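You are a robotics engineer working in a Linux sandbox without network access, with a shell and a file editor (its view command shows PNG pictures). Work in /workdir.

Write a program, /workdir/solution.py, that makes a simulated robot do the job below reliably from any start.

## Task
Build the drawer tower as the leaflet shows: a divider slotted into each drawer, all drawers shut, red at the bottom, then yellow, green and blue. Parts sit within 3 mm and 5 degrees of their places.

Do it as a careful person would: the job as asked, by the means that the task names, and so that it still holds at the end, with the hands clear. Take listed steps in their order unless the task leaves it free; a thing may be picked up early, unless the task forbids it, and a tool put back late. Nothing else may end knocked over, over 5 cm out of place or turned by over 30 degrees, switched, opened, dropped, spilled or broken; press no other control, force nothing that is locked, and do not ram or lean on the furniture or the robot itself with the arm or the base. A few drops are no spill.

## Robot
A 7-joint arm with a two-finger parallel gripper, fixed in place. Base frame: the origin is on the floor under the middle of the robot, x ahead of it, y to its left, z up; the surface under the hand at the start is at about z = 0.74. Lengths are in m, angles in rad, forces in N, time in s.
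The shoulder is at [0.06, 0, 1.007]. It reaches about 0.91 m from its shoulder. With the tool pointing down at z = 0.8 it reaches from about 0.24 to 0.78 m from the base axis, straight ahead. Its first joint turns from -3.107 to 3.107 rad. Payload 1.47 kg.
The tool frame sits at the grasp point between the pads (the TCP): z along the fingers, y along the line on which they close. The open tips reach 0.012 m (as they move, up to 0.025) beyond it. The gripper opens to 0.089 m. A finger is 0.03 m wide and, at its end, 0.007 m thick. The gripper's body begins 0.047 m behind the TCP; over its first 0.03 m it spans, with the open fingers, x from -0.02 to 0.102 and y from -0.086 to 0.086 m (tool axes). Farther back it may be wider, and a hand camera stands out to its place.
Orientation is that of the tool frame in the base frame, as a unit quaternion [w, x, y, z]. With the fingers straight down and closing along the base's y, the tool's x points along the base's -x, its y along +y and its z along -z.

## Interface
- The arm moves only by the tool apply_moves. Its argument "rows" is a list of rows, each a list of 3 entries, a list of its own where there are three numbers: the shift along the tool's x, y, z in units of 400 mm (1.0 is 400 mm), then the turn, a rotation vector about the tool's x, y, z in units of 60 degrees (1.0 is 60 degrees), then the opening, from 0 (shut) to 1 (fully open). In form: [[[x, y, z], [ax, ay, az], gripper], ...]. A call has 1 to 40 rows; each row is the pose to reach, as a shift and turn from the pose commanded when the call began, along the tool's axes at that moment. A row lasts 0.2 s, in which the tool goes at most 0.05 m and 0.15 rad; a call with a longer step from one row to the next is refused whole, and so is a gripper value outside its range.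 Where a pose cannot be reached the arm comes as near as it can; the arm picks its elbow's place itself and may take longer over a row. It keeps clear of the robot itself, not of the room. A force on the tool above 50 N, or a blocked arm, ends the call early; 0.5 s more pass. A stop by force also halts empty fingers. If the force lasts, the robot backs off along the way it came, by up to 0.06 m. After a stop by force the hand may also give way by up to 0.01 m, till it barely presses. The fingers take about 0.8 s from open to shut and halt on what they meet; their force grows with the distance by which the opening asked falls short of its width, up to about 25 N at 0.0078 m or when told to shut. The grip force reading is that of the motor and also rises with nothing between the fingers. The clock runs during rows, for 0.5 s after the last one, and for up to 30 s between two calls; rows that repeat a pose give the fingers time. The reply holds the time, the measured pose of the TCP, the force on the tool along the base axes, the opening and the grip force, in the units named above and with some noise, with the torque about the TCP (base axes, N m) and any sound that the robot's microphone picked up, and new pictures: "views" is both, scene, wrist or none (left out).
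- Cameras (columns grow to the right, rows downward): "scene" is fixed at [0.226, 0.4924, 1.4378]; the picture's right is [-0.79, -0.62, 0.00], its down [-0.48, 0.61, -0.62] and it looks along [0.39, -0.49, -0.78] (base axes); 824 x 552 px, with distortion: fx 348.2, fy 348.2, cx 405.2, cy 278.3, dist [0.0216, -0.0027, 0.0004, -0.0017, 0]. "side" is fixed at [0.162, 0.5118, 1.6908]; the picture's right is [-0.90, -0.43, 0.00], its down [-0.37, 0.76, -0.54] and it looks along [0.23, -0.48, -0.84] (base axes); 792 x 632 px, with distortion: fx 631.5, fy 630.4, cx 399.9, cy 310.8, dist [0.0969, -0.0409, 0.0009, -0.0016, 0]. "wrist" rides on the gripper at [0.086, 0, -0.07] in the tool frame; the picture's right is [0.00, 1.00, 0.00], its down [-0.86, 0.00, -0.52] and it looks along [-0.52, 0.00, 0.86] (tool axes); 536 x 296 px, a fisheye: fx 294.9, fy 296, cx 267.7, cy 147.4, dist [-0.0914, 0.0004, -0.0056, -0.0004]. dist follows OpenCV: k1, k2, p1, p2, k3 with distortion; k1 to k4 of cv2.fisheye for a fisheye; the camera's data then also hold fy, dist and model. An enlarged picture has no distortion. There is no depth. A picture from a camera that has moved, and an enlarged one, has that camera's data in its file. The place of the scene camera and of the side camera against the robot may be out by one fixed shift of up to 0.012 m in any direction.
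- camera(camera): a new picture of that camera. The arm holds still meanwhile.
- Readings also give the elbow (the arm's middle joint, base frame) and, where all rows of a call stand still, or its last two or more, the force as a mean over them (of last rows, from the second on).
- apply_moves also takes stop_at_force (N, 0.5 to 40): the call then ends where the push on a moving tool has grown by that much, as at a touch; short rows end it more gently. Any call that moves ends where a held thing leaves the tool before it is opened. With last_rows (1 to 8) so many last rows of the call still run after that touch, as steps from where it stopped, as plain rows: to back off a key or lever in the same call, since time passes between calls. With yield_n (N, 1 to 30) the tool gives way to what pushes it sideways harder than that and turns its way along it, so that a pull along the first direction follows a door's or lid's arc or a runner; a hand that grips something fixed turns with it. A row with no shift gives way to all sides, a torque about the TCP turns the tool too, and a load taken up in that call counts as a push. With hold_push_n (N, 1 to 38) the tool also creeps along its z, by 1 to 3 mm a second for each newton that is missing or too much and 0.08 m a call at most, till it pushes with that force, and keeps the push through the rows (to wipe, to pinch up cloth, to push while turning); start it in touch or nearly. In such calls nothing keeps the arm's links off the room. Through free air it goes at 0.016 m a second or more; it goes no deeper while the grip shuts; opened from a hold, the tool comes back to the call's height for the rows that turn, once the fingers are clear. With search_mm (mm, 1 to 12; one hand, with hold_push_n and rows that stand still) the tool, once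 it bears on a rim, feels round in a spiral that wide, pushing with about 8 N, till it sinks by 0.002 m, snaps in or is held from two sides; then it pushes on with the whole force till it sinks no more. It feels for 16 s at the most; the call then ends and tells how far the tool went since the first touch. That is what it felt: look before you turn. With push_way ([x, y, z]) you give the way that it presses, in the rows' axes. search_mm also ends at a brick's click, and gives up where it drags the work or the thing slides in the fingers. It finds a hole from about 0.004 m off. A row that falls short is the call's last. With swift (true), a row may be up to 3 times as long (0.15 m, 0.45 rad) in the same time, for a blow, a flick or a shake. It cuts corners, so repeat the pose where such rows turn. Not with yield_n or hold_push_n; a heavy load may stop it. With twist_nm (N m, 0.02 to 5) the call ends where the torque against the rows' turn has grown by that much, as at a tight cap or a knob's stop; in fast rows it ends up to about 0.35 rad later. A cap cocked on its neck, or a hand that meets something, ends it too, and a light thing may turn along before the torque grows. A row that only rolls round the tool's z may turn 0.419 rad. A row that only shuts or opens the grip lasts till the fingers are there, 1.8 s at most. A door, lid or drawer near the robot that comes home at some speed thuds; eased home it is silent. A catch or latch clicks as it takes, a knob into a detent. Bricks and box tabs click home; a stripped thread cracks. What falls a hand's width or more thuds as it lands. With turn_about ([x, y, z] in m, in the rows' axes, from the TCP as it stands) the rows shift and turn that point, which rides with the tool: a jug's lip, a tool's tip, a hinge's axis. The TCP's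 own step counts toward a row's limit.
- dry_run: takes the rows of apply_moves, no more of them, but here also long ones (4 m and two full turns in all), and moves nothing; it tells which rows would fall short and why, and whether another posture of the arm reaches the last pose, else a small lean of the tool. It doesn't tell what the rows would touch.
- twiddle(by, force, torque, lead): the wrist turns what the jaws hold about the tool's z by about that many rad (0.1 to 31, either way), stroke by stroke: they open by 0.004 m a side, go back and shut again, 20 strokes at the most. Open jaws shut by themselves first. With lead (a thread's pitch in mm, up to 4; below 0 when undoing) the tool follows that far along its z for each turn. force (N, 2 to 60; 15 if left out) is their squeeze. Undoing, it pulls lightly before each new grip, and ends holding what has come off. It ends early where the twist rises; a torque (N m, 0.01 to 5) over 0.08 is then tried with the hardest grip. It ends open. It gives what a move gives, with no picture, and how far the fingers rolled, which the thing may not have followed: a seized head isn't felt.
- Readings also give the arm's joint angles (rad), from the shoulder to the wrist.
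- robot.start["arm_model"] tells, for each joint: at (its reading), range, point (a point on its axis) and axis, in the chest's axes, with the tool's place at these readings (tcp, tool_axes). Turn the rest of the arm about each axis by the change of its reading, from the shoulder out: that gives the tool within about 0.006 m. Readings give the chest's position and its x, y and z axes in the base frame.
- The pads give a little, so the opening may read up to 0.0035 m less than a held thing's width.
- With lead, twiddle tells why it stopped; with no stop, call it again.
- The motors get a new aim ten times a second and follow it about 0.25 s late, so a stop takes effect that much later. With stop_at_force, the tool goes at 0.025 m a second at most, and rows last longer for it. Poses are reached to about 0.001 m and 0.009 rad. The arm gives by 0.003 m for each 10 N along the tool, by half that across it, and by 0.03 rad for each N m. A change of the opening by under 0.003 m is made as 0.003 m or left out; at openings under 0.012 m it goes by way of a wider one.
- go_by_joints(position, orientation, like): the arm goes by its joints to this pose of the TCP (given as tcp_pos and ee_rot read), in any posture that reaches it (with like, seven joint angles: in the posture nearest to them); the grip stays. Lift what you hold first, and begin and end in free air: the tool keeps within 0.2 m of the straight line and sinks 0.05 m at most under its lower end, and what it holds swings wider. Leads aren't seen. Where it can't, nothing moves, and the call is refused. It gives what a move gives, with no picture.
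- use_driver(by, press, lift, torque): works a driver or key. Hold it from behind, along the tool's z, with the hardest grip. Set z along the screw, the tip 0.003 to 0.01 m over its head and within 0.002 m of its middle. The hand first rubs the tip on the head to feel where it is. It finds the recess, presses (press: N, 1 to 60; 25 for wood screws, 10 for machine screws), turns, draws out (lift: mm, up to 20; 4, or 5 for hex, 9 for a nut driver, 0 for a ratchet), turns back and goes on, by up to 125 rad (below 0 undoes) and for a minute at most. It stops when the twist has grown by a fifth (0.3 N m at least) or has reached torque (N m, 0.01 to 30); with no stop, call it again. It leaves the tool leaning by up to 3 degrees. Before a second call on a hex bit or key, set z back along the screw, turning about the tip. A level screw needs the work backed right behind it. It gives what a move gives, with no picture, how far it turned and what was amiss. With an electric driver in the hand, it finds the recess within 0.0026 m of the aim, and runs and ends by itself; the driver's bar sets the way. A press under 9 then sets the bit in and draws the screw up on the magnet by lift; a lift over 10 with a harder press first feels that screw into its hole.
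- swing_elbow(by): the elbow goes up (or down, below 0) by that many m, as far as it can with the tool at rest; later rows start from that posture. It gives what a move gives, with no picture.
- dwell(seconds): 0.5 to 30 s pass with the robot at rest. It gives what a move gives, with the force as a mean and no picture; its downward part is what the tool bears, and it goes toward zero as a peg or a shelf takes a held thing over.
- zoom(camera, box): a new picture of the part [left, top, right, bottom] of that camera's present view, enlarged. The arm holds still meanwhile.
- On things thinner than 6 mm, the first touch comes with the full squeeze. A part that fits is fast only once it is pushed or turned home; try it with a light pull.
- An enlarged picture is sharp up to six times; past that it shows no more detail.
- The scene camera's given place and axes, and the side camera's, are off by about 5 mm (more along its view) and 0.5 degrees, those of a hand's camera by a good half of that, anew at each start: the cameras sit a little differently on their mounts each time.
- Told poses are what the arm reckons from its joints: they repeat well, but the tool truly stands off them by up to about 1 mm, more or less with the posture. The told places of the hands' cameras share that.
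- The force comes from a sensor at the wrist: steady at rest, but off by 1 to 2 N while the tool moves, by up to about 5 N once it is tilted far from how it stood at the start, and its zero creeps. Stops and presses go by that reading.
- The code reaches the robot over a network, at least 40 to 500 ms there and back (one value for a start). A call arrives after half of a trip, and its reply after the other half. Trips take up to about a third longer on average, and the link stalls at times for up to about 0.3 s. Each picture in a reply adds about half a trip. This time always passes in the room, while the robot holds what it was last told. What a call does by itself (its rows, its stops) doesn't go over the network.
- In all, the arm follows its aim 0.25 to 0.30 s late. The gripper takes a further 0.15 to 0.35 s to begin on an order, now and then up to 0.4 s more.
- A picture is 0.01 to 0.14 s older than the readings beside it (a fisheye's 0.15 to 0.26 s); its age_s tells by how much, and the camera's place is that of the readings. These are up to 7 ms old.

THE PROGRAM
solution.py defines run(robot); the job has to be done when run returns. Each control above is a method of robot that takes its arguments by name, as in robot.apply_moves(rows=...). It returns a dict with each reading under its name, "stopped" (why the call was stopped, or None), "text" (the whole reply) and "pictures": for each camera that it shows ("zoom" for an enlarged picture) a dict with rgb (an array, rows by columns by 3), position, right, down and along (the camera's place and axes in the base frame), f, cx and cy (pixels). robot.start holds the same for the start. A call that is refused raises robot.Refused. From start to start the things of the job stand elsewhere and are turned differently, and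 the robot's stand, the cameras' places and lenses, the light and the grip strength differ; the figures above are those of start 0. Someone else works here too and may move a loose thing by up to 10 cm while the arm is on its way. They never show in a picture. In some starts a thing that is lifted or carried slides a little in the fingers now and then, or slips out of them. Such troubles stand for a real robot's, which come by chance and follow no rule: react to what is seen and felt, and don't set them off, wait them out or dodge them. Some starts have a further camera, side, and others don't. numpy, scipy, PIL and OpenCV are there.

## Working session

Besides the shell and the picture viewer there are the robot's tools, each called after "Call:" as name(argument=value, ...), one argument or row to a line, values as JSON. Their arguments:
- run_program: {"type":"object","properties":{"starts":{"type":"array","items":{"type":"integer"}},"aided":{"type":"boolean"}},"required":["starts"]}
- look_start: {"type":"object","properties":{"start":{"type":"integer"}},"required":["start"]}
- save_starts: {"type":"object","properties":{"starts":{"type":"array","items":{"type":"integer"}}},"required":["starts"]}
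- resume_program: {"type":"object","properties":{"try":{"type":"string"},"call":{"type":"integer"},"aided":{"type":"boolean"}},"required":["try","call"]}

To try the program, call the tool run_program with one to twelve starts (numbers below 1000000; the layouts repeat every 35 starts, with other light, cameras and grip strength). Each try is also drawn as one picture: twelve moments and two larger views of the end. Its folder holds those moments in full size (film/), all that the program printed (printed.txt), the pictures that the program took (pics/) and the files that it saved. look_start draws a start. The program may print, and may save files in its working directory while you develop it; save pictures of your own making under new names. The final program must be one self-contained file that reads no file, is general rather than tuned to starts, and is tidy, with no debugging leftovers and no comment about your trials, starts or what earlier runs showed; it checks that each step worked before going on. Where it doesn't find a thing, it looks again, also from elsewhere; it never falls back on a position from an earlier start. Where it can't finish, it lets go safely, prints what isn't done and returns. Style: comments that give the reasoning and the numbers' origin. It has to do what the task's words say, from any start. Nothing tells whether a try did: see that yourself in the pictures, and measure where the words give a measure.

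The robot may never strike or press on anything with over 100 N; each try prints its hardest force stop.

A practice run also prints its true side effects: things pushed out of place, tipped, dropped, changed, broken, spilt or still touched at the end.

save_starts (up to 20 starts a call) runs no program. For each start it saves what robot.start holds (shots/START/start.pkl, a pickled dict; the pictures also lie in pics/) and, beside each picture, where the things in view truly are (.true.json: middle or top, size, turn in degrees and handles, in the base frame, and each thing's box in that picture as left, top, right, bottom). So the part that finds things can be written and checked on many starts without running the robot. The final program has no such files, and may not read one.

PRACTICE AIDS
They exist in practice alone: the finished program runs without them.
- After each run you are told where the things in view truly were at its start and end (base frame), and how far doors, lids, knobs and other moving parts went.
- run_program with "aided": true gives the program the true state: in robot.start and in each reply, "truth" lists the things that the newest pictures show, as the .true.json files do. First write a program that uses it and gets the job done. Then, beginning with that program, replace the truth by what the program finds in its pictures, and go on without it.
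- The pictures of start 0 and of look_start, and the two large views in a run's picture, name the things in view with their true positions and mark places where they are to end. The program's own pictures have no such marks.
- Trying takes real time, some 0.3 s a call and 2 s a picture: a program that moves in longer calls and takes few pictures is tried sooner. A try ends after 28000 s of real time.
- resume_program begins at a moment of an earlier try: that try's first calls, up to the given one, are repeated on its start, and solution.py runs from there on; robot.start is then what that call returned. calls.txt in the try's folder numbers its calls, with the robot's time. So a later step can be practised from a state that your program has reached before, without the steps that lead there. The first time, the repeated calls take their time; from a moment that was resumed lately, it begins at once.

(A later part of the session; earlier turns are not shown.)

```bash
cd /workdir && cat dev/src/20_vision.py
```

```text
# ---------------------------------------------------------------- pictures and edge fitting

def camera_pose(picture):
    axes = np.array([picture['right'], picture['down'], picture['along']]).T
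    return pose(picture['position'], Rotation.from_matrix(axes).as_matrix())


class View:
    """An enlarged (so undistorted) picture of the hand camera."""

    def __init__(self, picture, tool, opening, mount_error):
        self.rgb = picture['rgb']
        self.f, self.centre = picture['f'], np.array([picture['cx'], picture['cy']])
        self.told = camera_pose(picture)
        self.T = self.told @ mount_error
        self.tool = tool
        # The square root evens out edges in light and in shade; the blur takes off the grain.
        root = 16 * np.sqrt(self.rgb.astype(np.float32) + 4)
        self.image = cv2.GaussianBlur(root, (0, 0), 0.8)
        self.grain = max(0.4, float(np.median(norm(self.image[:, 2:] - self.image[:, :-2], axis=2))))
        self.open = self._past_hand(opening)

    def _past_hand(self, opening, cell=4):
        """Which pixels the gripper leaves free, with a margin of two cells."""
        rows, cols = self.rgb.shape[:2]
        v, u = np.mgrid[cell / 2:rows:cell, cell / 2:cols:cell]
        camera = inv(self.tool) @ self.T
        rays = np.c_[(np.c_[u.ravel(), v.ravel()] - self.centre) / self.f, np.ones(u.size)]
        hit = hand(int(round(opening / MM))).entry(camera[:3, 3], rays @ camera[:3, :3].T) < np.inf
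        hit = cv2.dilate(hit.reshape(u.shape).astype(np.uint8), np.ones((5, 5), np.uint8))
        hit[[0, -1]] = hit[:, [0, -1]] = 1
        return cv2.resize(hit, (cols, rows), interpolation=cv2.INTER_NEAREST) == 0

    @property
    def eye(self):
        return self.T[:3, 3]

    def project(self, points):
        local = apply(inv(self.T), points)
        return local[:, :2] / np.maximum(local[:, 2:], 1e-3) * self.f + self.centre

    def shows(self, points, blockers):
        """Which points are in the picture and hidden by neither the hand nor a blocker."""
        last = np.array(self.open.shape[::-1]) - 1
        u, v = np.clip(np.round(self.project(points)), 0, last).astype(int).T
        seen = self.open[v, u] & (apply(inv(self.T), points)[:, 2] > 0.02)
        for thing in blockers:
            index = np.flatnonzero(seen)
            rays = points[index] - self.eye
            length = norm(rays, axis=1)
            to_middle = thing.middle - self.eye
            near = norm(np.cross(rays, to_middle), axis=1) < thing.shape.radius * length
            if near.any():
                back = inv(thing.T)
                entry = thing.shape.entry(apply(back, self.eye), rays[near] @ back[:3, :3].T)
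                seen[index[near]] = entry > 1 - 0.6 * MM / length[near]
        return seen

    def sample(self, uv):
        uv = uv.astype(np.float32)
        return cv2.remap(self.image, uv[..., 0], uv[..., 1], cv2.INTER_LINEAR, borderMode=cv2.BORDER_REPLICATE)

    def to_plane(self, picture, grid):
        """The picture as seen on a level plane; grid takes (column, row, 1) to that plane's points."""
        back = inv(self.T)
        lens = np.array([[self.f, 0, self.centre[0]], [0, self.f, self.centre[1]], [0, 0, 1]])
        H = lens @ (back[:3, :3] @ grid + np.outer(back[:3, 3], UP))
        return cv2.warpPerspective(picture, H, MAP_SIZE, flags=cv2.INTER_LINEAR | cv2.WARP_INVERSE_MAP)


class Edges:
    """A model's visible edge points in one view, with the colour steps found across each of them."""

    def __init__(self, view, shape, T, blockers, reach):
        points = apply(T, shape.points)
        seen = view.shows(points, [Thing('', shape, T), *blockers])
        self.points, self.convex = points[seen], shape.convex[seen]
        self.count = len(self.points)
        if not self.count:
            return
        uv = view.project(self.points)
        along = view.project(self.points + 0.1 * MM * shape.ways[seen] @ T[:3, :3].T) - uv
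        along /= norm(along, axis=1)[:, None] + 1e-12
        across = np.c_[along[:, 1], -along[:, 0]]
        # Pixels across the edge for each metre that the point moves along the base axes.
        local = apply(inv(view.T), self.points)
        self.scale = view.f / local[:, 2]
        slope = np.c_[across, -(across * local[:, :2]).sum(1) / local[:, 2]]
        self.slope = self.scale[:, None] * slope @ view.T[:3, :3].T
        half = int(np.clip(reach * np.median(self.scale), 3, 60)) + 2
        steps = np.arange(-half, half + 0.1, 0.5)
        line = uv[:, None] + steps[:, None] * across[:, None]
        left, middle, right = (view.sample(line + k * along[:, None]) for k in (-1.5, 0, 1.5))
        mean = (left + middle + right) / 3
        step = norm(mean[:, 2:] - mean[:, :-2], axis=2)
        # What changes along the edge instead of across it is grain, or another edge that crosses.
        step = np.maximum(step - norm(right - left, axis=2)[:, 1:-1] / 4 - 0.3 * view.grain, 0)
        self.offsets, self.step = steps[1:-1], step
        self.strength = step / (step + 2.5 + view.grain)

    def motion(self, about):
        """Pixels across the edge for a shift and a turn about a point, along the base axes."""
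        return np.c_[self.slope, np.cross(self.points - about, self.slope)]

    def nearest(self, reach):
        """Offset (pixels) and strength of the best edge within about that reach of each point."""
        s, rows = self.step, np.arange(self.count)
        spread = np.maximum(reach * self.scale, 1.2)[:, None]
        peak = (s[:, 1:-1] >= s[:, 2:]) & (s[:, 1:-1] > s[:, :-2])
        worth = peak * self.strength[:, 1:-1] * np.exp(-(self.offsets[1:-1] / spread) ** 2)
        i = worth.argmax(1) + 1
        a, b, c = s[rows, i - 1], s[rows, i], s[rows, i + 1]
        offset = self.offsets[i] + np.clip(0.25 * (a - c) / np.minimum(a - 2 * b + c, -1e-6), -0.5, 0.5)
        return offset, self.strength[rows, i] * (worth.max(1) > 0.02)


def freedoms(shifts, turns, axes=np.eye(3), lever=np.zeros(3)):
    """The motions a fit may use: columns of shift and turn, each as long as the doubt about it.

    The turns go round a pivot, from which lever leads to the middle of the part.
    """
    basis = np.zeros((6, 6))
    basis[:3, :3], basis[3:, 3:] = axes * shifts, axes * turns
    basis[:3, 3:] = np.cross(basis[3:, 3:].T, lever).T
    return basis[:, np.r_[shifts, turns] > 0]


def on_level(shift, turn):
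    return freedoms([shift, shift, 0], [0, 0, turn])


def moved(T, about, motion):
    return pose(about + motion[:3], motion[3:]) @ pose(-about) @ T


def coarse_motion(edges, about, basis, smear):
    """The motion within the basis that lays most edge points on colour steps.

    Walls 3 mm thick give parallel edges that would trap a mere descent, so the whole range is
    tried first, with the steps smeared to the width of the search's mesh.
    """
    tables = []
    for e in edges:
        keep = slice(None, None, max(1, sum(x.count for x in edges) // 400))
        width = 2 * int(smear * np.median(e.scale)) + 1
        wide = cv2.dilate(e.strength[keep], np.ones((1, width), np.uint8))
        tables.append((0.5 * (wide + cv2.blur(e.strength[keep], (width, 1))), 2 * e.motion(about)[keep] @ basis))

    def worth(trials):
        total = -0.002 * sum(len(t) for t, _ in tables) * (trials ** 2).sum(1)
        for table, gain in tables:
            last = table.shape[1] - 1
            column = np.clip(np.rint(gain @ trials.T + last / 2), 0, last).astype(int)
            total = total + np.take_along_axis(table, column, 1).sum(0)
        return total

    dice, n = np.random.default_rng(0), basis.shape[1]
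    trials = np.vstack([np.zeros(n), dice.uniform(-1, 1, (2000, n)), dice.normal(0, 0.25, (500, n))])
    for spread in (0.2, 0.1, 0.05, 0.025):
        best = trials[np.argsort(-worth(trials))[:20]]
        trials = np.vstack([best, np.repeat(best, 25, 0) + dice.normal(0, spread, (500, n))])
    return basis @ trials[worth(trials).argmax()]


class Fit:
    """A model's pose fitted to the edges in some views.

    match is the mean strength of the colour steps right on its convex edges (0 to 1), and seen
    the number of edge points in view, as a share of all that the model has.
    """

    def __init__(self, shape, T, views, basis, blockers=()):
        self.T, self.match, self.seen = T, 0.0, 0.0
        span = norm(np.abs(basis[:3]).sum(1)) * 0.8 + norm(np.abs(basis[3:]).sum(1)) * shape.radius * 0.6

        def look(reach):
            edges = [Edges(view, shape, self.T, blockers, reach) for view in views]
            return [e for e in edges if e.count >= 8], apply(self.T, shape.middle)

        edges, about = look(span)
        if not edges:
            return
        total = coarse_motion(edges, about, basis, span / 20)
        self.T = moved(T, about, total)
        total = np.linalg.lstsq(basis, total, rcond=None)[0]
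        for reach in (1.2 * MM, 0.8 * MM, 0.5 * MM, 0.4 * MM):
            edges, about = look(2 * reach)
            if not edges:
                return
            gain = np.vstack([e.motion(about) for e in edges]) @ basis
            offset, strength = np.hstack([e.nearest(reach) for e in edges])
            slack = np.maximum(np.hstack([e.scale for e in edges]) * reach / 2, 0.5)
            change = robust_solve(gain, offset, strength, slack, total)
            self.T, total = moved(self.T, about, basis @ change), total + change
        hit = strength * (np.abs(offset - gain @ change) < 2 * slack)
        convex = np.hstack([e.convex for e in edges])
        self.match = hit[convex].mean() if convex.any() else 0.0
        self.seen = convex.sum() / shape.convex.sum()


def robust_solve(gain, offset, strength, slack, so_far, rounds=5):
    """Least squares that discounts strays; the unknowns are in units of their prior doubt."""
    change = np.zeros(gain.shape[1])
    for _ in range(rounds):
        # Neighbours on one edge share their errors, so ten points count as one.
        weight = 0.1 * strength / slack ** 2 / (1 + ((offset - gain @ change) / slack) ** 2)
        change = np.linalg.solve(gain.T @ (gain * weight[:, None]) + np.eye(len(change)),
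                                 gain.T @ (weight * offset) - so_far)
    return change


def calibrate(views, things, mount_error):
    """The hand camera's true place on its mount, from things that several views show.

    The told place is off by a few mm. Such an error moves a thing differently in views that are
    turned differently, so it can be solved for along with the things' places on the table. In the
    first round each thing is fitted to each view alone, so that the right edges are paired.
    """
    doubt = np.diag([3 * MM, 3 * MM, 5 * MM, 0.006, 0.006, 0.006])
    basis = on_level(8 * MM, 0.05)
    for first, reach in ((True, 1.2 * MM), (False, 1.2 * MM), (False, 0.8 * MM), (False, 0.5 * MM), (False, 0.5 * MM)):
        gains, found, scales = [], [], []
        for (k, thing), view in itertools.product(enumerate(things), views):
            others, T = [t for t in things if t is not thing], thing.T
            if first:
                alone = Fit(thing.shape, T, [view], basis, others)
                if alone.match < 0.3 or alone.seen < 0.25:
                    continue
                T = alone.T
            e = Edges(view, thing.shape, T, others, 2 * reach)
            if e.count >= 8:
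                motion = e.motion(thing.middle)
                gain = np.zeros((e.count, 6 + 3 * len(things)))
                gain[:, :6] = -e.motion(view.eye) @ np.kron(np.eye(2), view.T[:3, :3]) @ doubt
                gain[:, 6 + 3 * k:9 + 3 * k] = motion @ basis
                offset, strength = e.nearest(reach)
                offset += motion @ np.r_[apply(T, thing.shape.middle) - thing.middle, turn_of(T @ inv(thing.T))]
                gains.append(gain)
                found.append((offset, strength))
                scales.append(e.scale)
        if not gains:
            raise Trouble('the parts are not seen well enough to calibrate the hand camera')
        so_far = np.r_[inv(doubt) @ np.r_[mount_error[:3, 3], turn_of(mount_error)], np.zeros(3 * len(things))]
        change = robust_solve(np.vstack(gains), *np.hstack(found),
                              np.maximum(np.hstack(scales) * reach / 2, 0.5), so_far, rounds=15 if first else 5)
        mount_error = mount_error @ twist(doubt @ change[:6])
        for view in views:
            view.T = view.told @ mount_error
        for thing, part in zip(things, change[6:].reshape(-1, 3)):
            thing.T = moved(thing.T, thing.middle, basis @ part)
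    return mount_error


# ---------------------------------------------------------------- finding things on the table

CELL = 2.5 * MM
MAP_CORNER, MAP_SIZE = np.array([0.1, -0.8]), (440, 640)       # all that the arm can reach, and more


def map_grid(z):
    return np.array([[CELL, 0, MAP_CORNER[0]], [0, CELL, MAP_CORNER[1]], [0, 0, z]])


def edge_spectrum(views, z):
    """The Fourier transform of the edges on the level plane at z.

    An edge is a complex number: its strength, and twice its direction. Edges at that height fall
    on the same cells in all views, while those at other heights smear out.
    """
    total, weight = 0, 0.3
    for view in views:
        image = view.to_plane(view.image, map_grid(z))
        valid = cv2.erode((view.to_plane(view.open.astype(np.float32), map_grid(z)) > 0.99).astype(np.float32),
                          np.ones((3, 3), np.uint8))
        gx, gy = (cv2.Sobel(image, -1, a, 1 - a, scale=1 / 8) for a in (1, 0))
        real, imag = (gx * gx - gy * gy).sum(2), 2 * (gx * gy).sum(2)
        size = np.hypot(real, imag) ** 0.5
        total = total + np.dstack([real, imag]) * (valid / (size * (size + 4) + 1e-6))[..., None]
        weight = weight + valid
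    edges = cv2.GaussianBlur(total / weight[..., None], (0, 0), 0.7)
    return fft.fft2(edges[..., 0] + 1j * edges[..., 1])


def rim_places(views, shape, count, allowed, stance=np.eye(4), yaws=None):
    """The poses on the table at which a shape's level rims match the edge maps best."""
    points, ways = apply(stance, shape.points), shape.ways @ stance[:3, :3].T
    levels = []
    for rim in shape.rims:
        on = (np.abs(shape.points[:, 2] - rim) < 1.1 * MM) & (np.abs(ways[:, 2]) < 0.01) & shape.convex
        levels.append((points[on] @ [1, 1j, 0], ways[on] @ [1, 1j, 0],
                       edge_spectrum(views, TABLE + points[on, 2].mean())))
    if yaws is None:
        yaws = np.radians(np.arange(0, 180 if shape.two_way else 360, 5))
    best, best_yaw = np.zeros(MAP_SIZE[::-1]), np.zeros(MAP_SIZE[::-1])
    for yaw in yaws:
        turn, product = np.exp(1j * yaw), 0
        for spots, directions, spectrum in levels:
            cells, kernel = spots * turn / CELL, np.zeros(MAP_SIZE[::-1], np.complex64)
            np.add.at(kernel, (np.rint(cells.imag).astype(int), np.rint(cells.real).astype(int)),
                      -(directions * turn) ** 2)
            product = product + spectrum * fft.fft2(kernel).conj()
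        score = fft.ifft2(product).real * allowed
        best_yaw[score > best] = yaw
        best = np.maximum(best, score)
    places = []
    while len(places) < count and best.max() > 0:
        row, column = np.unravel_index(best.argmax(), best.shape)
        places.append(flat(*(map_grid(TABLE) @ [column, row, 1]), best_yaw[row, column]) @ stance)
        cv2.circle(best, (int(column), int(row)), int(0.03 / CELL), 0, -1)
    return places


def free_cells(things):
    """The cells of the map where the middle of a part could lie, given what stands there."""
    rows, columns = np.indices(MAP_SIZE[::-1]).reshape(2, -1)
    points = np.c_[columns, rows, np.ones(len(rows))] @ map_grid(TABLE + 5 * MM).T
    free = norm(points[:, :2], axis=1) < 1.1
    for thing in things:
        near = free & (norm(points - thing.middle, axis=1) < thing.shape.radius + 0.02)
        free[near] = thing.shape.distance(apply(inv(thing.T), points[near])) > 0.02
    return free.reshape(MAP_SIZE[::-1])


def find_leaflet(views):
    """The leaflet faces the robot; its ruled lines tell it from the table's edges."""
    places = rim_places(views, LEAFLET, 6, free_cells([]), LEAFLET_LEAN, np.radians(np.arange(-135, -45, 2)))
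    fits = [Fit(LEAFLET, T, views, freedoms([0.04, 0.006, 0], [0, 0, 0.03], flat(0, 0, 0, yaw_of(T))[:3, :3]))
            for T in places]
    best = max(fits, key=lambda fit: fit.match * min(fit.seen, 1))
    if best.match < 0.2:
        raise Trouble('the leaflet is not to be seen, so the arm cannot keep clear of it')
    return Thing('leaflet', EASEL, best.T)


# The parts' colours in the hand camera. Only their hues are compared, as the light differs.
COLOURS = {'plate': (89, 86, 74), 'frame': (113, 104, 81), 'cover': (126, 117, 91), 'block': (89, 67, 43),
           'red drawer': (104, 32, 21), 'yellow drawer': (120, 94, 18),
           'green drawer': (36, 69, 28), 'blue drawer': (42, 52, 72)}


def hue(colour):
    return np.log(colour) - np.log(colour).mean()


def colour_of(shape, T, views, blockers=()):
    """The median colour of a part's visible faces."""
    points = apply(T, shape.surface)
    samples = [np.zeros((0, 3))]
    for view in views:
        seen = view.shows(points, [Thing('', shape, T), *blockers])
        u, v = np.round(view.project(points[seen])).astype(int).T
        samples.append(view.rgb[v, u])
    samples = np.vstack(samples)
    return np.median(samples, axis=0) + 4 if len(samples) else np.ones(3)


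def overlap(a, b):
    """Whether two things would take up the same piece of table."""
    if norm(a.middle - b.middle) > a.shape.radius + b.shape.radius:
        return False
    local = apply(inv(a.T) @ b.T, b.shape.surface) - a.shape.middle
    return (np.abs(local[:, :2]) < a.shape.size[:2] / 2 - 0.012).all(1).any()


def either_way(shape, T, views, basis, blockers):
    """The better fit of a part and of the same part turned by half a turn, which looks much alike."""
    turned = T @ pose((0, -4.5 * MM if shape is DRAWER else 0, 0), (0, 0, np.pi))
    return max((Fit(shape, U, views, basis, blockers) for U in ([T] if shape.two_way else [T, turned])),
               key=lambda fit: fit.match)


def find_parts(views, wanted, fixed):
    """Those of the wanted parts, given as (name, shape), that the views show upright on the table."""
    allowed, candidates = free_cells(fixed), []
    for shape in dict.fromkeys(shape for _, shape in wanted):
        names = [name for name, its in wanted if its is shape]
        # The plate's plain outline also fits the frames and the cover, so it needs more tries.
        for T in rim_places(views, shape, len(names) + (7 if shape is PLATE else 3), allowed):
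            fit = either_way(shape, T, views, on_level(6 * MM, 0.07), fixed)
            seen = hue(colour_of(shape, fit.T, views, fixed))
            for name in set(names):
                worth = fit.match * min(1, 2 * fit.seen) - 0.25 * norm(seen - hue(COLOURS[name]))
                candidates.append((worth, Thing(name, shape, fit.T)))
    found, missing = [], [name for name, _ in wanted]
    for worth, thing in sorted(candidates, key=lambda c: (c[1].shape is PLATE, -c[0])):
        if worth > 0.2 and thing.name in missing and not any(overlap(thing, other) for other in found):
            thing.worth = worth
            found.append(thing)
            missing.remove(thing.name)
    find_parts.rest = [(w,t) for w,t in candidates if not any(overlap(t,o) for o in found)]
    return found
```

```bash
cd /workdir && cat dev/src/30_arm.py dev/src/40_plan.py
```

```text
# ---------------------------------------------------------------- reach, clearance and paths

# The arm's build, read from its arm_model. The wrist joint lies behind and beside the tool's axis.
SHOULDER = np.array([0.06, 0.0, 1.007])
UPPER_ARM, FOREARM, FOREARM_BEND = 0.2977, 0.3512, 0.2225
HAND_LENGTH, WRIST_OFFSET, ARM_RADIUS = 0.247, 0.076, 0.055


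class Posture:
    """How the arm stands, elbow up, with the tool at T. strain is inf where it cannot."""

    def __init__(self, T):
        axis = T[:3, 2]
        knee = T[:3, 3] - HAND_LENGTH * axis
        forearm = (knee - SHOULDER) * [1, 1, 0]
        for _ in range(5):
            side = forearm - (forearm @ axis) * axis
            side /= norm(side)
            wrist = knee - WRIST_OFFSET * side
            span = wrist - SHOULDER
            stretch, out = norm(span), span * [1, 1, 0] / norm(span[:2])
            slope = np.arcsin(span[2] / stretch) - np.arccos(np.clip(
                (stretch ** 2 + FOREARM ** 2 - UPPER_ARM ** 2) / (2 * stretch * FOREARM), -1, 1))
            forearm = out * np.cos(slope - FOREARM_BEND) + UP * np.sin(slope - FOREARM_BEND)
        elbow = wrist - FOREARM * (out * np.cos(slope) + UP * np.sin(slope))
        self.stretch = stretch
        self.bend = np.arccos(np.clip(forearm @ axis, -1, 1))             # joint 6
        self.roll = np.arctan2(-side @ T[:3, 1], side @ T[:3, 0])         # joint 7
        self.links = np.vstack([np.linspace(T[:3, 3] - 0.18 * axis, knee, 3), np.linspace(wrist, elbow, 8)])
        # Straight is a stretch of 0.649, and joint 7 ends at 3.054; a straight wrist moves wildly.
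        fine = 0.24 < stretch < 0.644 and 0.2 < self.bend < 2.2 and abs(self.roll) < 2.98
        self.strain = (max(0, stretch - 0.6) * 12 + max(0, 0.5 - self.bend) + max(0, abs(self.roll) - 2.6)
                       if fine else np.inf)


def room_for(points, margins, things):
    """The least distance of any point from any thing, less that point's margin; 0.03 at the most."""
    least = 0.03
    for thing in things:
        local = apply(inv(thing.T), points)
        near = (np.abs(local - thing.shape.middle) - thing.shape.size / 2).max(1) - margins < least
        if near.any():
            least = min(least, (thing.shape.distance(local[near]) - margins[near]).min())
    return least


def clearance(T, opening, things, load=None):
    """Room to spare round the hand, the forearm and a load (a Thing in the tool frame), at T."""
    points, margins = hand_points(int(round(opening / MM)))
    links = Posture(T).links
    points, margins = np.vstack([apply(T, points), links]), np.r_[margins, np.full(len(links), ARM_RADIUS)]
    least = min(room_for(points, margins, things), (points[:, 2] - margins).min() - TABLE)
    if load is not None:
        points = apply(T @ load.T, load.shape.surface)
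        least = min(least, room_for(points, np.zeros(len(points)), things), points[:, 2].min() - TABLE)
    return least


def polar(T):
    """A tool pose as azimuth, radius, height, and its spin, roll and lean against the outward way.

    Moving straight in these keeps a load level and joint 7 away from its end.
    """
    x, y, z = T[:3, 3] - SHOULDER * [1, 1, 0]
    azimuth = np.arctan2(y, x)
    yaw, roll, lean = Rotation.from_matrix(T[:3, :3] * [1, -1, -1]).as_euler('ZXY')
    return np.array([azimuth, np.hypot(x, y), z, wrap(yaw - azimuth), roll, -lean])


def from_polar(azimuth, radius, z, spin=0.0, roll=0.0, lean=0.0):
    turn = Rotation.from_euler('ZXY', [azimuth + spin, roll, -lean]).as_matrix() * [1, -1, -1]
    return pose((SHOULDER[0] + radius * np.cos(azimuth), radius * np.sin(azimuth), z), turn)


def polar_line(a, b, step):
    """Poses from a (left out) to b, at most step apart, and three times step in rad."""
    d = np.abs(b - a)
    count = max(norm([d[0] * max(a[1], b[1]), d[1], d[2]]), norm([abs(b[0] + b[3] - a[0] - a[3]), *d[4:]]) / 3)
    return [from_polar(*c) for c in np.linspace(a, b, int(count / step) + 2)[1:]]


def straight(A, B, step):
    """Poses on the straight line from A (left out) to B."""
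    D = inv(A) @ B
    shift, turn = D[:3, 3], turn_of(D)
    count = int(max(norm(shift), norm(turn) / 3) / step) + 1
    return [A @ pose(shift * k / count, turn * k / count) for k in range(1, count + 1)]


def routes(a, b):
    """Ways from a to b, as corners in polar terms: low ones first, so that nothing can fall far."""
    def at(c, z, radius=np.inf, **_):
        return np.r_[c[0], min(c[1], radius), z, c[3:]]

    low, high = (a, b) if a[2] <= b[2] else (b, a)
    ways = []
    for radius in (np.inf, 0.6, 0.52, 0.44):
        shrink = max(0, max(a[1], b[1]) - radius)
        for share in (1, 0.8, 0.6, 0.4, 0.2, 0):
            for lift in (0, 0.04):
                foot = at(np.r_[low[:2] + share * (high[:2] - low[:2]), high[2:]], low[2] + lift, radius)
                if low[2] + lift <= high[2]:
                    ways.append((shrink + lift + 0.1 * (1 - share),
                                 [at(low, low[2] + lift, radius), foot, at(foot, high[2])]))
        for lift in (0, 0.03, 0.06, 0.1, 0.15, 0.22):
            top = high[2] + lift
            ways.append((0.1 + shrink + lift, [at(low, top, radius), at(high, top, radius)]))
            ways.append((0.12 + shrink + lift, [at(low, top), at(low, top, radius), at(high, top, radius)]))
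    for _, corners_ in sorted(ways, key=lambda way: way[0]):
        way = [low, *corners_, high]
        yield way if low is a else way[::-1]


def find_route(A, B, opening, things, load=None):
    """Poses that take the tool from A to B within reach and clear of things, or None."""
    # Rounded corners and errors of sight ask for 15 mm, unless an end has less room than that.
    need = min(0.015, *(clearance(T, opening, things, load) - 2 * MM for T in (A, B)))

    @lru_cache(None)
    def passable(a, b):
        poses = polar_line(np.array(a), np.array(b), 0.015)[:-1] + [from_polar(*b)]
        return (all(Posture(T).strain < np.inf or min(gap(T, A)[0], gap(T, B)[0]) < 0.02 for T in poses)
                and all(clearance(T, opening, things, load) >= need for T in poses))

    for way in routes(polar(A), polar(B)):
        legs = [(a, b) for a, b in zip(way, way[1:]) if norm(a - b) > 1e-6]
        if all(passable(tuple(a), tuple(b)) for a, b in legs):
            # The arm follows 0.3 s late, so each corner is held for a row lest it be cut.
            lines = [polar_line(a, b, 0.04 if load is None else 0.03) for a, b in legs]
            return [T for line in lines for T in line + line[-1:]] + [B]
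    return None


# ---------------------------------------------------------------- the robot

class Arm:
    """The robot's controls, in terms of poses in the base frame."""

    def __init__(self, robot):
        self.robot, self.reading = robot, robot.start
        self.aim = self.tool                 # the pose last commanded, from which rows count
        self.opening = self.width
        self.lens = robot.start['pictures']['wrist']
        self.mount = inv(self.tool) @ camera_pose(self.lens)
        self.mount_error = np.eye(4)

    @property
    def tool(self):
        w, x, y, z = self.reading['ee_rot']
        return pose(self.reading['tcp_pos'], Rotation.from_quat([x, y, z, w]).as_matrix())

    @property
    def width(self):
        return self.reading['grip_width']

    def follow(self, poses, **options):
        """Goes through the poses, a row each. Tells whether it got to the end unstopped."""
        while poses:
            rows = []
            for T in poses[:40]:
                D = inv(self.aim) @ T
                if rows and norm(turn_of(D)) > 2.5:
                    break
                rows.append([(D[:3, 3] / 0.4).tolist(), (turn_of(D) / np.radians(60)).tolist(),
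                             min(1.0, self.opening / FULL_OPENING)])
            self.reading = self.robot.apply_moves(rows=rows, **options)
            self.aim, poses = poses[len(rows) - 1], poses[len(rows):]
            if self.reading['stopped']:
                self.aim = pose(self.tool[:3, 3], self.aim[:3, :3]) if gap(self.aim, self.tool)[1] < 0.012 \
                    else self.tool
                return False
        return True

    def go(self, poses):
        """A move through free air that ends at rest, ready for a picture."""
        if not self.follow(poses + poses[-1:]):
            raise Trouble('a move was stopped: ' + self.reading['stopped'])

    def line(self, T, step=0.02):
        self.go(straight(self.aim, T, step))

    def feel(self, T, force):
        """Goes slowly towards T, till a touch of that force. Tells whether it got there."""
        return self.follow(straight(self.aim, T, 0.004), stop_at_force=force)

    def settle(self, T):
        """Goes to T with care for the angle, which a drawer 130 mm long needs to 3 mrad.

        The arm ignores turns under 9 mrad and lands within about 3, so a poor landing is made
        again from 20 mrad away.
        """
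        self.line(T)
        for _ in range(4):
            error = turn_of(self.tool @ inv(T))
            if abs(error[2]) < 0.003 and norm(error) < 0.007:
                return
            self.go([T @ pose(turn=(0, 0, 0.02))] * 2 + [T])

    def grip(self, opening):
        self.opening = opening
        self.follow([self.aim] * 2)

    def unwind(self, T):
        """Goes to T by the joints, into the plain elbow-up posture that the planner assumes."""
        x, y, z, w = Rotation.from_matrix(T[:3, :3]).as_quat()
        posture = Posture(T)
        self.reading = self.robot.go_by_joints(
            position=T[:3, 3].tolist(), orientation=[w, x, y, z],
            like=[float(polar(T)[0]), 0, 0, 1.6, 0, float(posture.bend), float(posture.roll)])
        self.aim = T
        if self.reading['stopped']:
            raise Trouble('a move was stopped: ' + self.reading['stopped'])

    def look(self, points=None):
        """An enlarged picture of these points, or else of the middle 77 degrees of the view."""
        rows, cols = self.lens['rgb'].shape[:2]
        middle, half = np.array([cols, rows]) / 2, 170
        if points is not None:
            local = apply(inv(self.tool @ self.mount), points)
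            aside = norm(local[:, :2], axis=1) + 1e-9
            uv = middle + local[:, :2] * (self.lens['f'] * np.arctan2(aside, local[:, 2]) / aside)[:, None]
            low, high = uv.min(0), uv.max(0)
            middle = np.clip((low + high) / 2, 20, [cols - 20, rows - 20])
            half = np.clip(np.abs(uv - middle).max(), 40, 220)
            middle[0] = np.clip(middle[0], half, cols - half)
            half = min(max(half, np.abs(uv - middle).max()), middle[0], cols - middle[0], 220)
        tall = min(half, middle[1], rows - middle[1])
        box = np.clip(np.r_[middle - [half, tall], middle + [half, tall]], 0, [cols, rows] * 2)
        picture = self.robot.zoom(camera='wrist', box=box.tolist())['pictures']['zoom']
        return View(picture, self.tool, self.width, self.mount_error)

# ---------------------------------------------------------------- grips and plans

CARRY = 0.068            # a carried part's underside passes 21 mm over the pegs of a loose frame
HOVER = 0.07             # height of the fingertips over the table for the last look before a pick
FINGER = 15              # half the width of a finger, in mm


class Grip:
    """A way to pinch a wall of a part: T is the tool's pose in the part's frame."""

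    def __init__(self, spot, yaw, lean, wall, cost, final=True):
        """spot is where the tips are over the wall's middle (mm), with the camera towards yaw.

        wall holds its top, how deep the tips go, how low a corner of theirs may come, its
        thickness, and the opening that leaves room for errors of sight (all mm).
        """
        top, depth, floor, thickness, opening = wall
        self.width, self.opening, self.final = thickness * MM, opening * MM, final
        z = max(top - depth, floor + FINGER * abs(np.sin(lean)))
        ahead = (top - z) * np.tan(lean) / 2            # centres the patch that the pads press on
        tips = np.array([spot[0] + ahead * np.cos(yaw), spot[1] + ahead * np.sin(yaw), z]) * MM
        self.T = downward(tips, yaw, lean) @ pose((0, 0, -tip_reach(self.width)))
        self.cost = cost + lean ** 2 + (0.5 * lean ** 2 if lean < 0 else 0)


def knob_grip(lean, facing):
    """The knob is 17 mm long, so the fingers stay just 2 mm off the drawer's front (y = -61.7)."""
    inward = lean * facing
    z = max(7.5, 3 + FINGER * abs(np.sin(lean)))
    edge = max(FINGER * np.cos(lean), FINGER / np.cos(lean) - (35 - z) * np.tan(inward))
    y = -63.7 - edge - (24.5 - z) * np.tan(inward) / 2
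    # With the camera over the drawer, both its ends and all four posts of the frame are in view.
    return Grip((0, y), facing * np.pi / 2, lean, (24.5, 17, 3, 23.8, 38), 0 if facing > 0 else 0.6)


def pinches(spot, yaw, wall, leans, cost, final=True):
    return [Grip(spot, yaw + turn, lean, wall, cost, final) for turn in (0, np.pi) for lean in leans]


@lru_cache(None)
def grips(shape):
    """All the grips of a part. Those that are not final would not fit into the tower."""
    along, leans = np.pi / 2, (0, 0.15, 0.3, 0.45, 0.6, 0.75, 0.9)
    leans += tuple(-lean for lean in leans[1:])
    if shape is FRAME:
        wall = (40, 22, 7, 2.8, 18)
        return (pinches((45.6, 0), along, wall, leans, 0) + pinches((-45.6, 0), along, wall, leans, 0)
                + pinches((0, 57.6), 0, wall, leans, 0.1))
    if shape is DRAWER:
        wall = (33, 20, 6, 2.9, 18)
        return ([knob_grip(lean * facing, facing) for facing in (1, -1) for lean in (-0.3, -0.15, 0, 0.15, 0.3, 0.45, 0.6)]
                + [grip for x in (-33.85, 33.85) for grip in pinches((x, -31), along, wall, leans, 0, False)]
                + pinches((0, 53.1), 0, wall, leans, 0.2, False))
    if shape is COVER:
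        rim = (19, 7, 12, 2.7, 16)
        return (pinches((0, 0), along, (28, 15, 12.5, 3.9, 18), leans, 0)
                + [grip for x, y in itertools.product((-23, 23), (-57.65, 57.65))
                   for grip in pinches((x, y), 0, rim, leans, 0.5, False)])
    return pinches((0, 0), 0, (28, 14, 11, 2.4, 13), [lean for lean in leans if abs(lean) < 0.5], 0)


def hover_over(T, opening):
    """The tool raised from T till its lowest point is HOVER over the table, or 30 mm at least."""
    lowest = apply(T, hand_points(int(round(opening / MM)))[0])[:, 2].min()
    return raised(T, max(0.03, TABLE + HOVER - lowest))


def stops(part_T, grip, rise):
    """The tool's poses with the part at part_T: down, half way up, and up."""
    return [raised(part_T @ grip.T, share * rise) for share in (0, 0.5, 1)]


def strain_of(poses):
    return max(Posture(T).strain for T in poses[::len(poses) - 1])


def roomy(poses, opening, things):
    return all(clearance(T, opening, things) > -0.1 * MM for T in poses)


def cheapest(options, check):
    """The first of the (cost, option) pairs, by cost, that passes a costly check."""
    for cost, option in sorted((pair for pair in options if pair[0] < np.inf), key=lambda pair: pair[0]):
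        if check(*option):
            return cost, option
    return np.inf, None


class Goal:
    """Where a part belongs: on which base, and at which poses it is lowered into that."""

    def __init__(self, name, base):
        self.name, self.base, self.out = name, base, 0
        # The offset of its place from the base's origin; how far above that the base begins
        # (pegs, posts or walls); and how far above it the part clears all of the tower.
        if name == 'divider':
            self.shape, offset, mouth, rise = DIVIDER, (0, 0.5, 2.9), 30.1, 53
        elif name.endswith('drawer'):
            # Lowered 10 mm out, a drawer has to pass between the two front posts only.
            self.shape, offset, mouth, rise, self.out = DRAWER, (0, 0, 3), 37, 56, 10 * MM
        else:
            self.shape = FRAME if name == 'frame' else COVER
            offset, mouth, rise = (0, 0, 12 if base.shape is PLATE else 40), 7, 22
        self.offset, self.mouth, self.rise = pose(np.array(offset) * MM), mouth * MM, rise * MM

    @property
    def home(self):
        return self.base.T @ self.offset

    @property
    def seats(self):
        T = self.home @ pose((0, -self.out, 0))
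        return [T, T @ flat(0, 0, 0, np.pi)] if self.shape.two_way else [T]

    def options(self):
        """The cost of each way to hold the part at the tower, with its grip and seat."""
        return [(grip.cost + strain_of(stops(seat, grip, self.rise)), (grip, seat))
                for grip in grips(self.shape) if grip.final for seat in self.seats]

    def best(self, things):
        return cheapest(self.options(), lambda grip, seat: roomy(stops(seat, grip, self.rise), grip.opening, things))


def plan_direct(T, goal, things):
    """The best way to take a part from T to its goal in one go: cost, (grip, seat)."""
    options = [(cost + strain_of(stops(T, grip, CARRY)), (grip, seat)) for cost, (grip, seat) in goal.options()]
    return cheapest(options, lambda grip, seat: roomy(
        stops(T, grip, CARRY) + stops(seat, grip, goal.rise), grip.opening, things))


def usable_grips(part, things):
    """The grips by which a part can be lifted from where it is, as (cost, grip), the best first."""
    options = sorted(((grip.cost + strain_of(stops(part.T, grip, CARRY)), grip) for grip in grips(part.shape)),
                     key=lambda pair: pair[0])
    return ((cost, grip) for cost, grip in options
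            if cost < np.inf and roomy(stops(part.T, grip, CARRY), grip.opening, things))


def ground_under(things):
    """A polygon that is surely table: it spans the inner halves of the parts that stand there."""
    points = np.vstack([apply(thing.T, (thing.shape.hull + thing.shape.middle) / 2) for thing in things])
    return cv2.convexHull(np.float32(points[:, :2]))[:, 0]


def parking_places(shape, ground, things):
    """Poses for a part on the ground (a polygon known to be table) that look free of things."""
    low, high = ground.min(0), ground.max(0)
    for x, y in itertools.product(np.arange(low[0], high[0], 0.025), np.arange(low[1], high[1], 0.025)):
        middle = np.array([[x, y, TABLE + 5 * MM]])
        if (cv2.pointPolygonTest(ground, (float(x), float(y)), False) >= 0
                and 0.3 < norm(middle[0, :2] - SHOULDER[:2]) < 0.72
                and room_for(middle, np.full(1, shape.size[:2].min() / 2), things) > 0.015):
            for yaw in np.arange(0, 2 * np.pi, np.pi / 6):
                yield flat(x, y, TABLE, yaw) @ pose(-shape.middle * [1, 1, 0])


def plan_parking(part, holds, things, keep_out, ground, goal=None):
    """A free place for a part, and one of the holds (cost, grip) that gets it there: cost, (grip, place).

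    With a goal, the part has to be easy to take on from there.
    """
    if goal is not None:
        least, way = goal.best(things)
        if way is None:
            return np.inf, None
    options = []
    for place in parking_places(part.shape, ground, things + keep_out):
        distance, angle = gap(part.T, place)
        cost = distance + 0.05 * angle + (0 if goal is None else Posture(place @ way[0].T).strain)
        options += [(cost + own + Posture(place @ grip.T).strain, (grip, place))
                    for own, grip in holds if cost < np.inf]

    def works(grip, place):
        poses, points = stops(place, grip, CARRY), apply(place, part.shape.surface)
        return (room_for(points, np.zeros(len(points)), things + keep_out) > 0.015
                and strain_of(poses) < np.inf and roomy(poses, grip.opening, things)
                and (goal is None or plan_direct(place, goal, things)[0] < least + 0.4))

    return cheapest(options, works)
```

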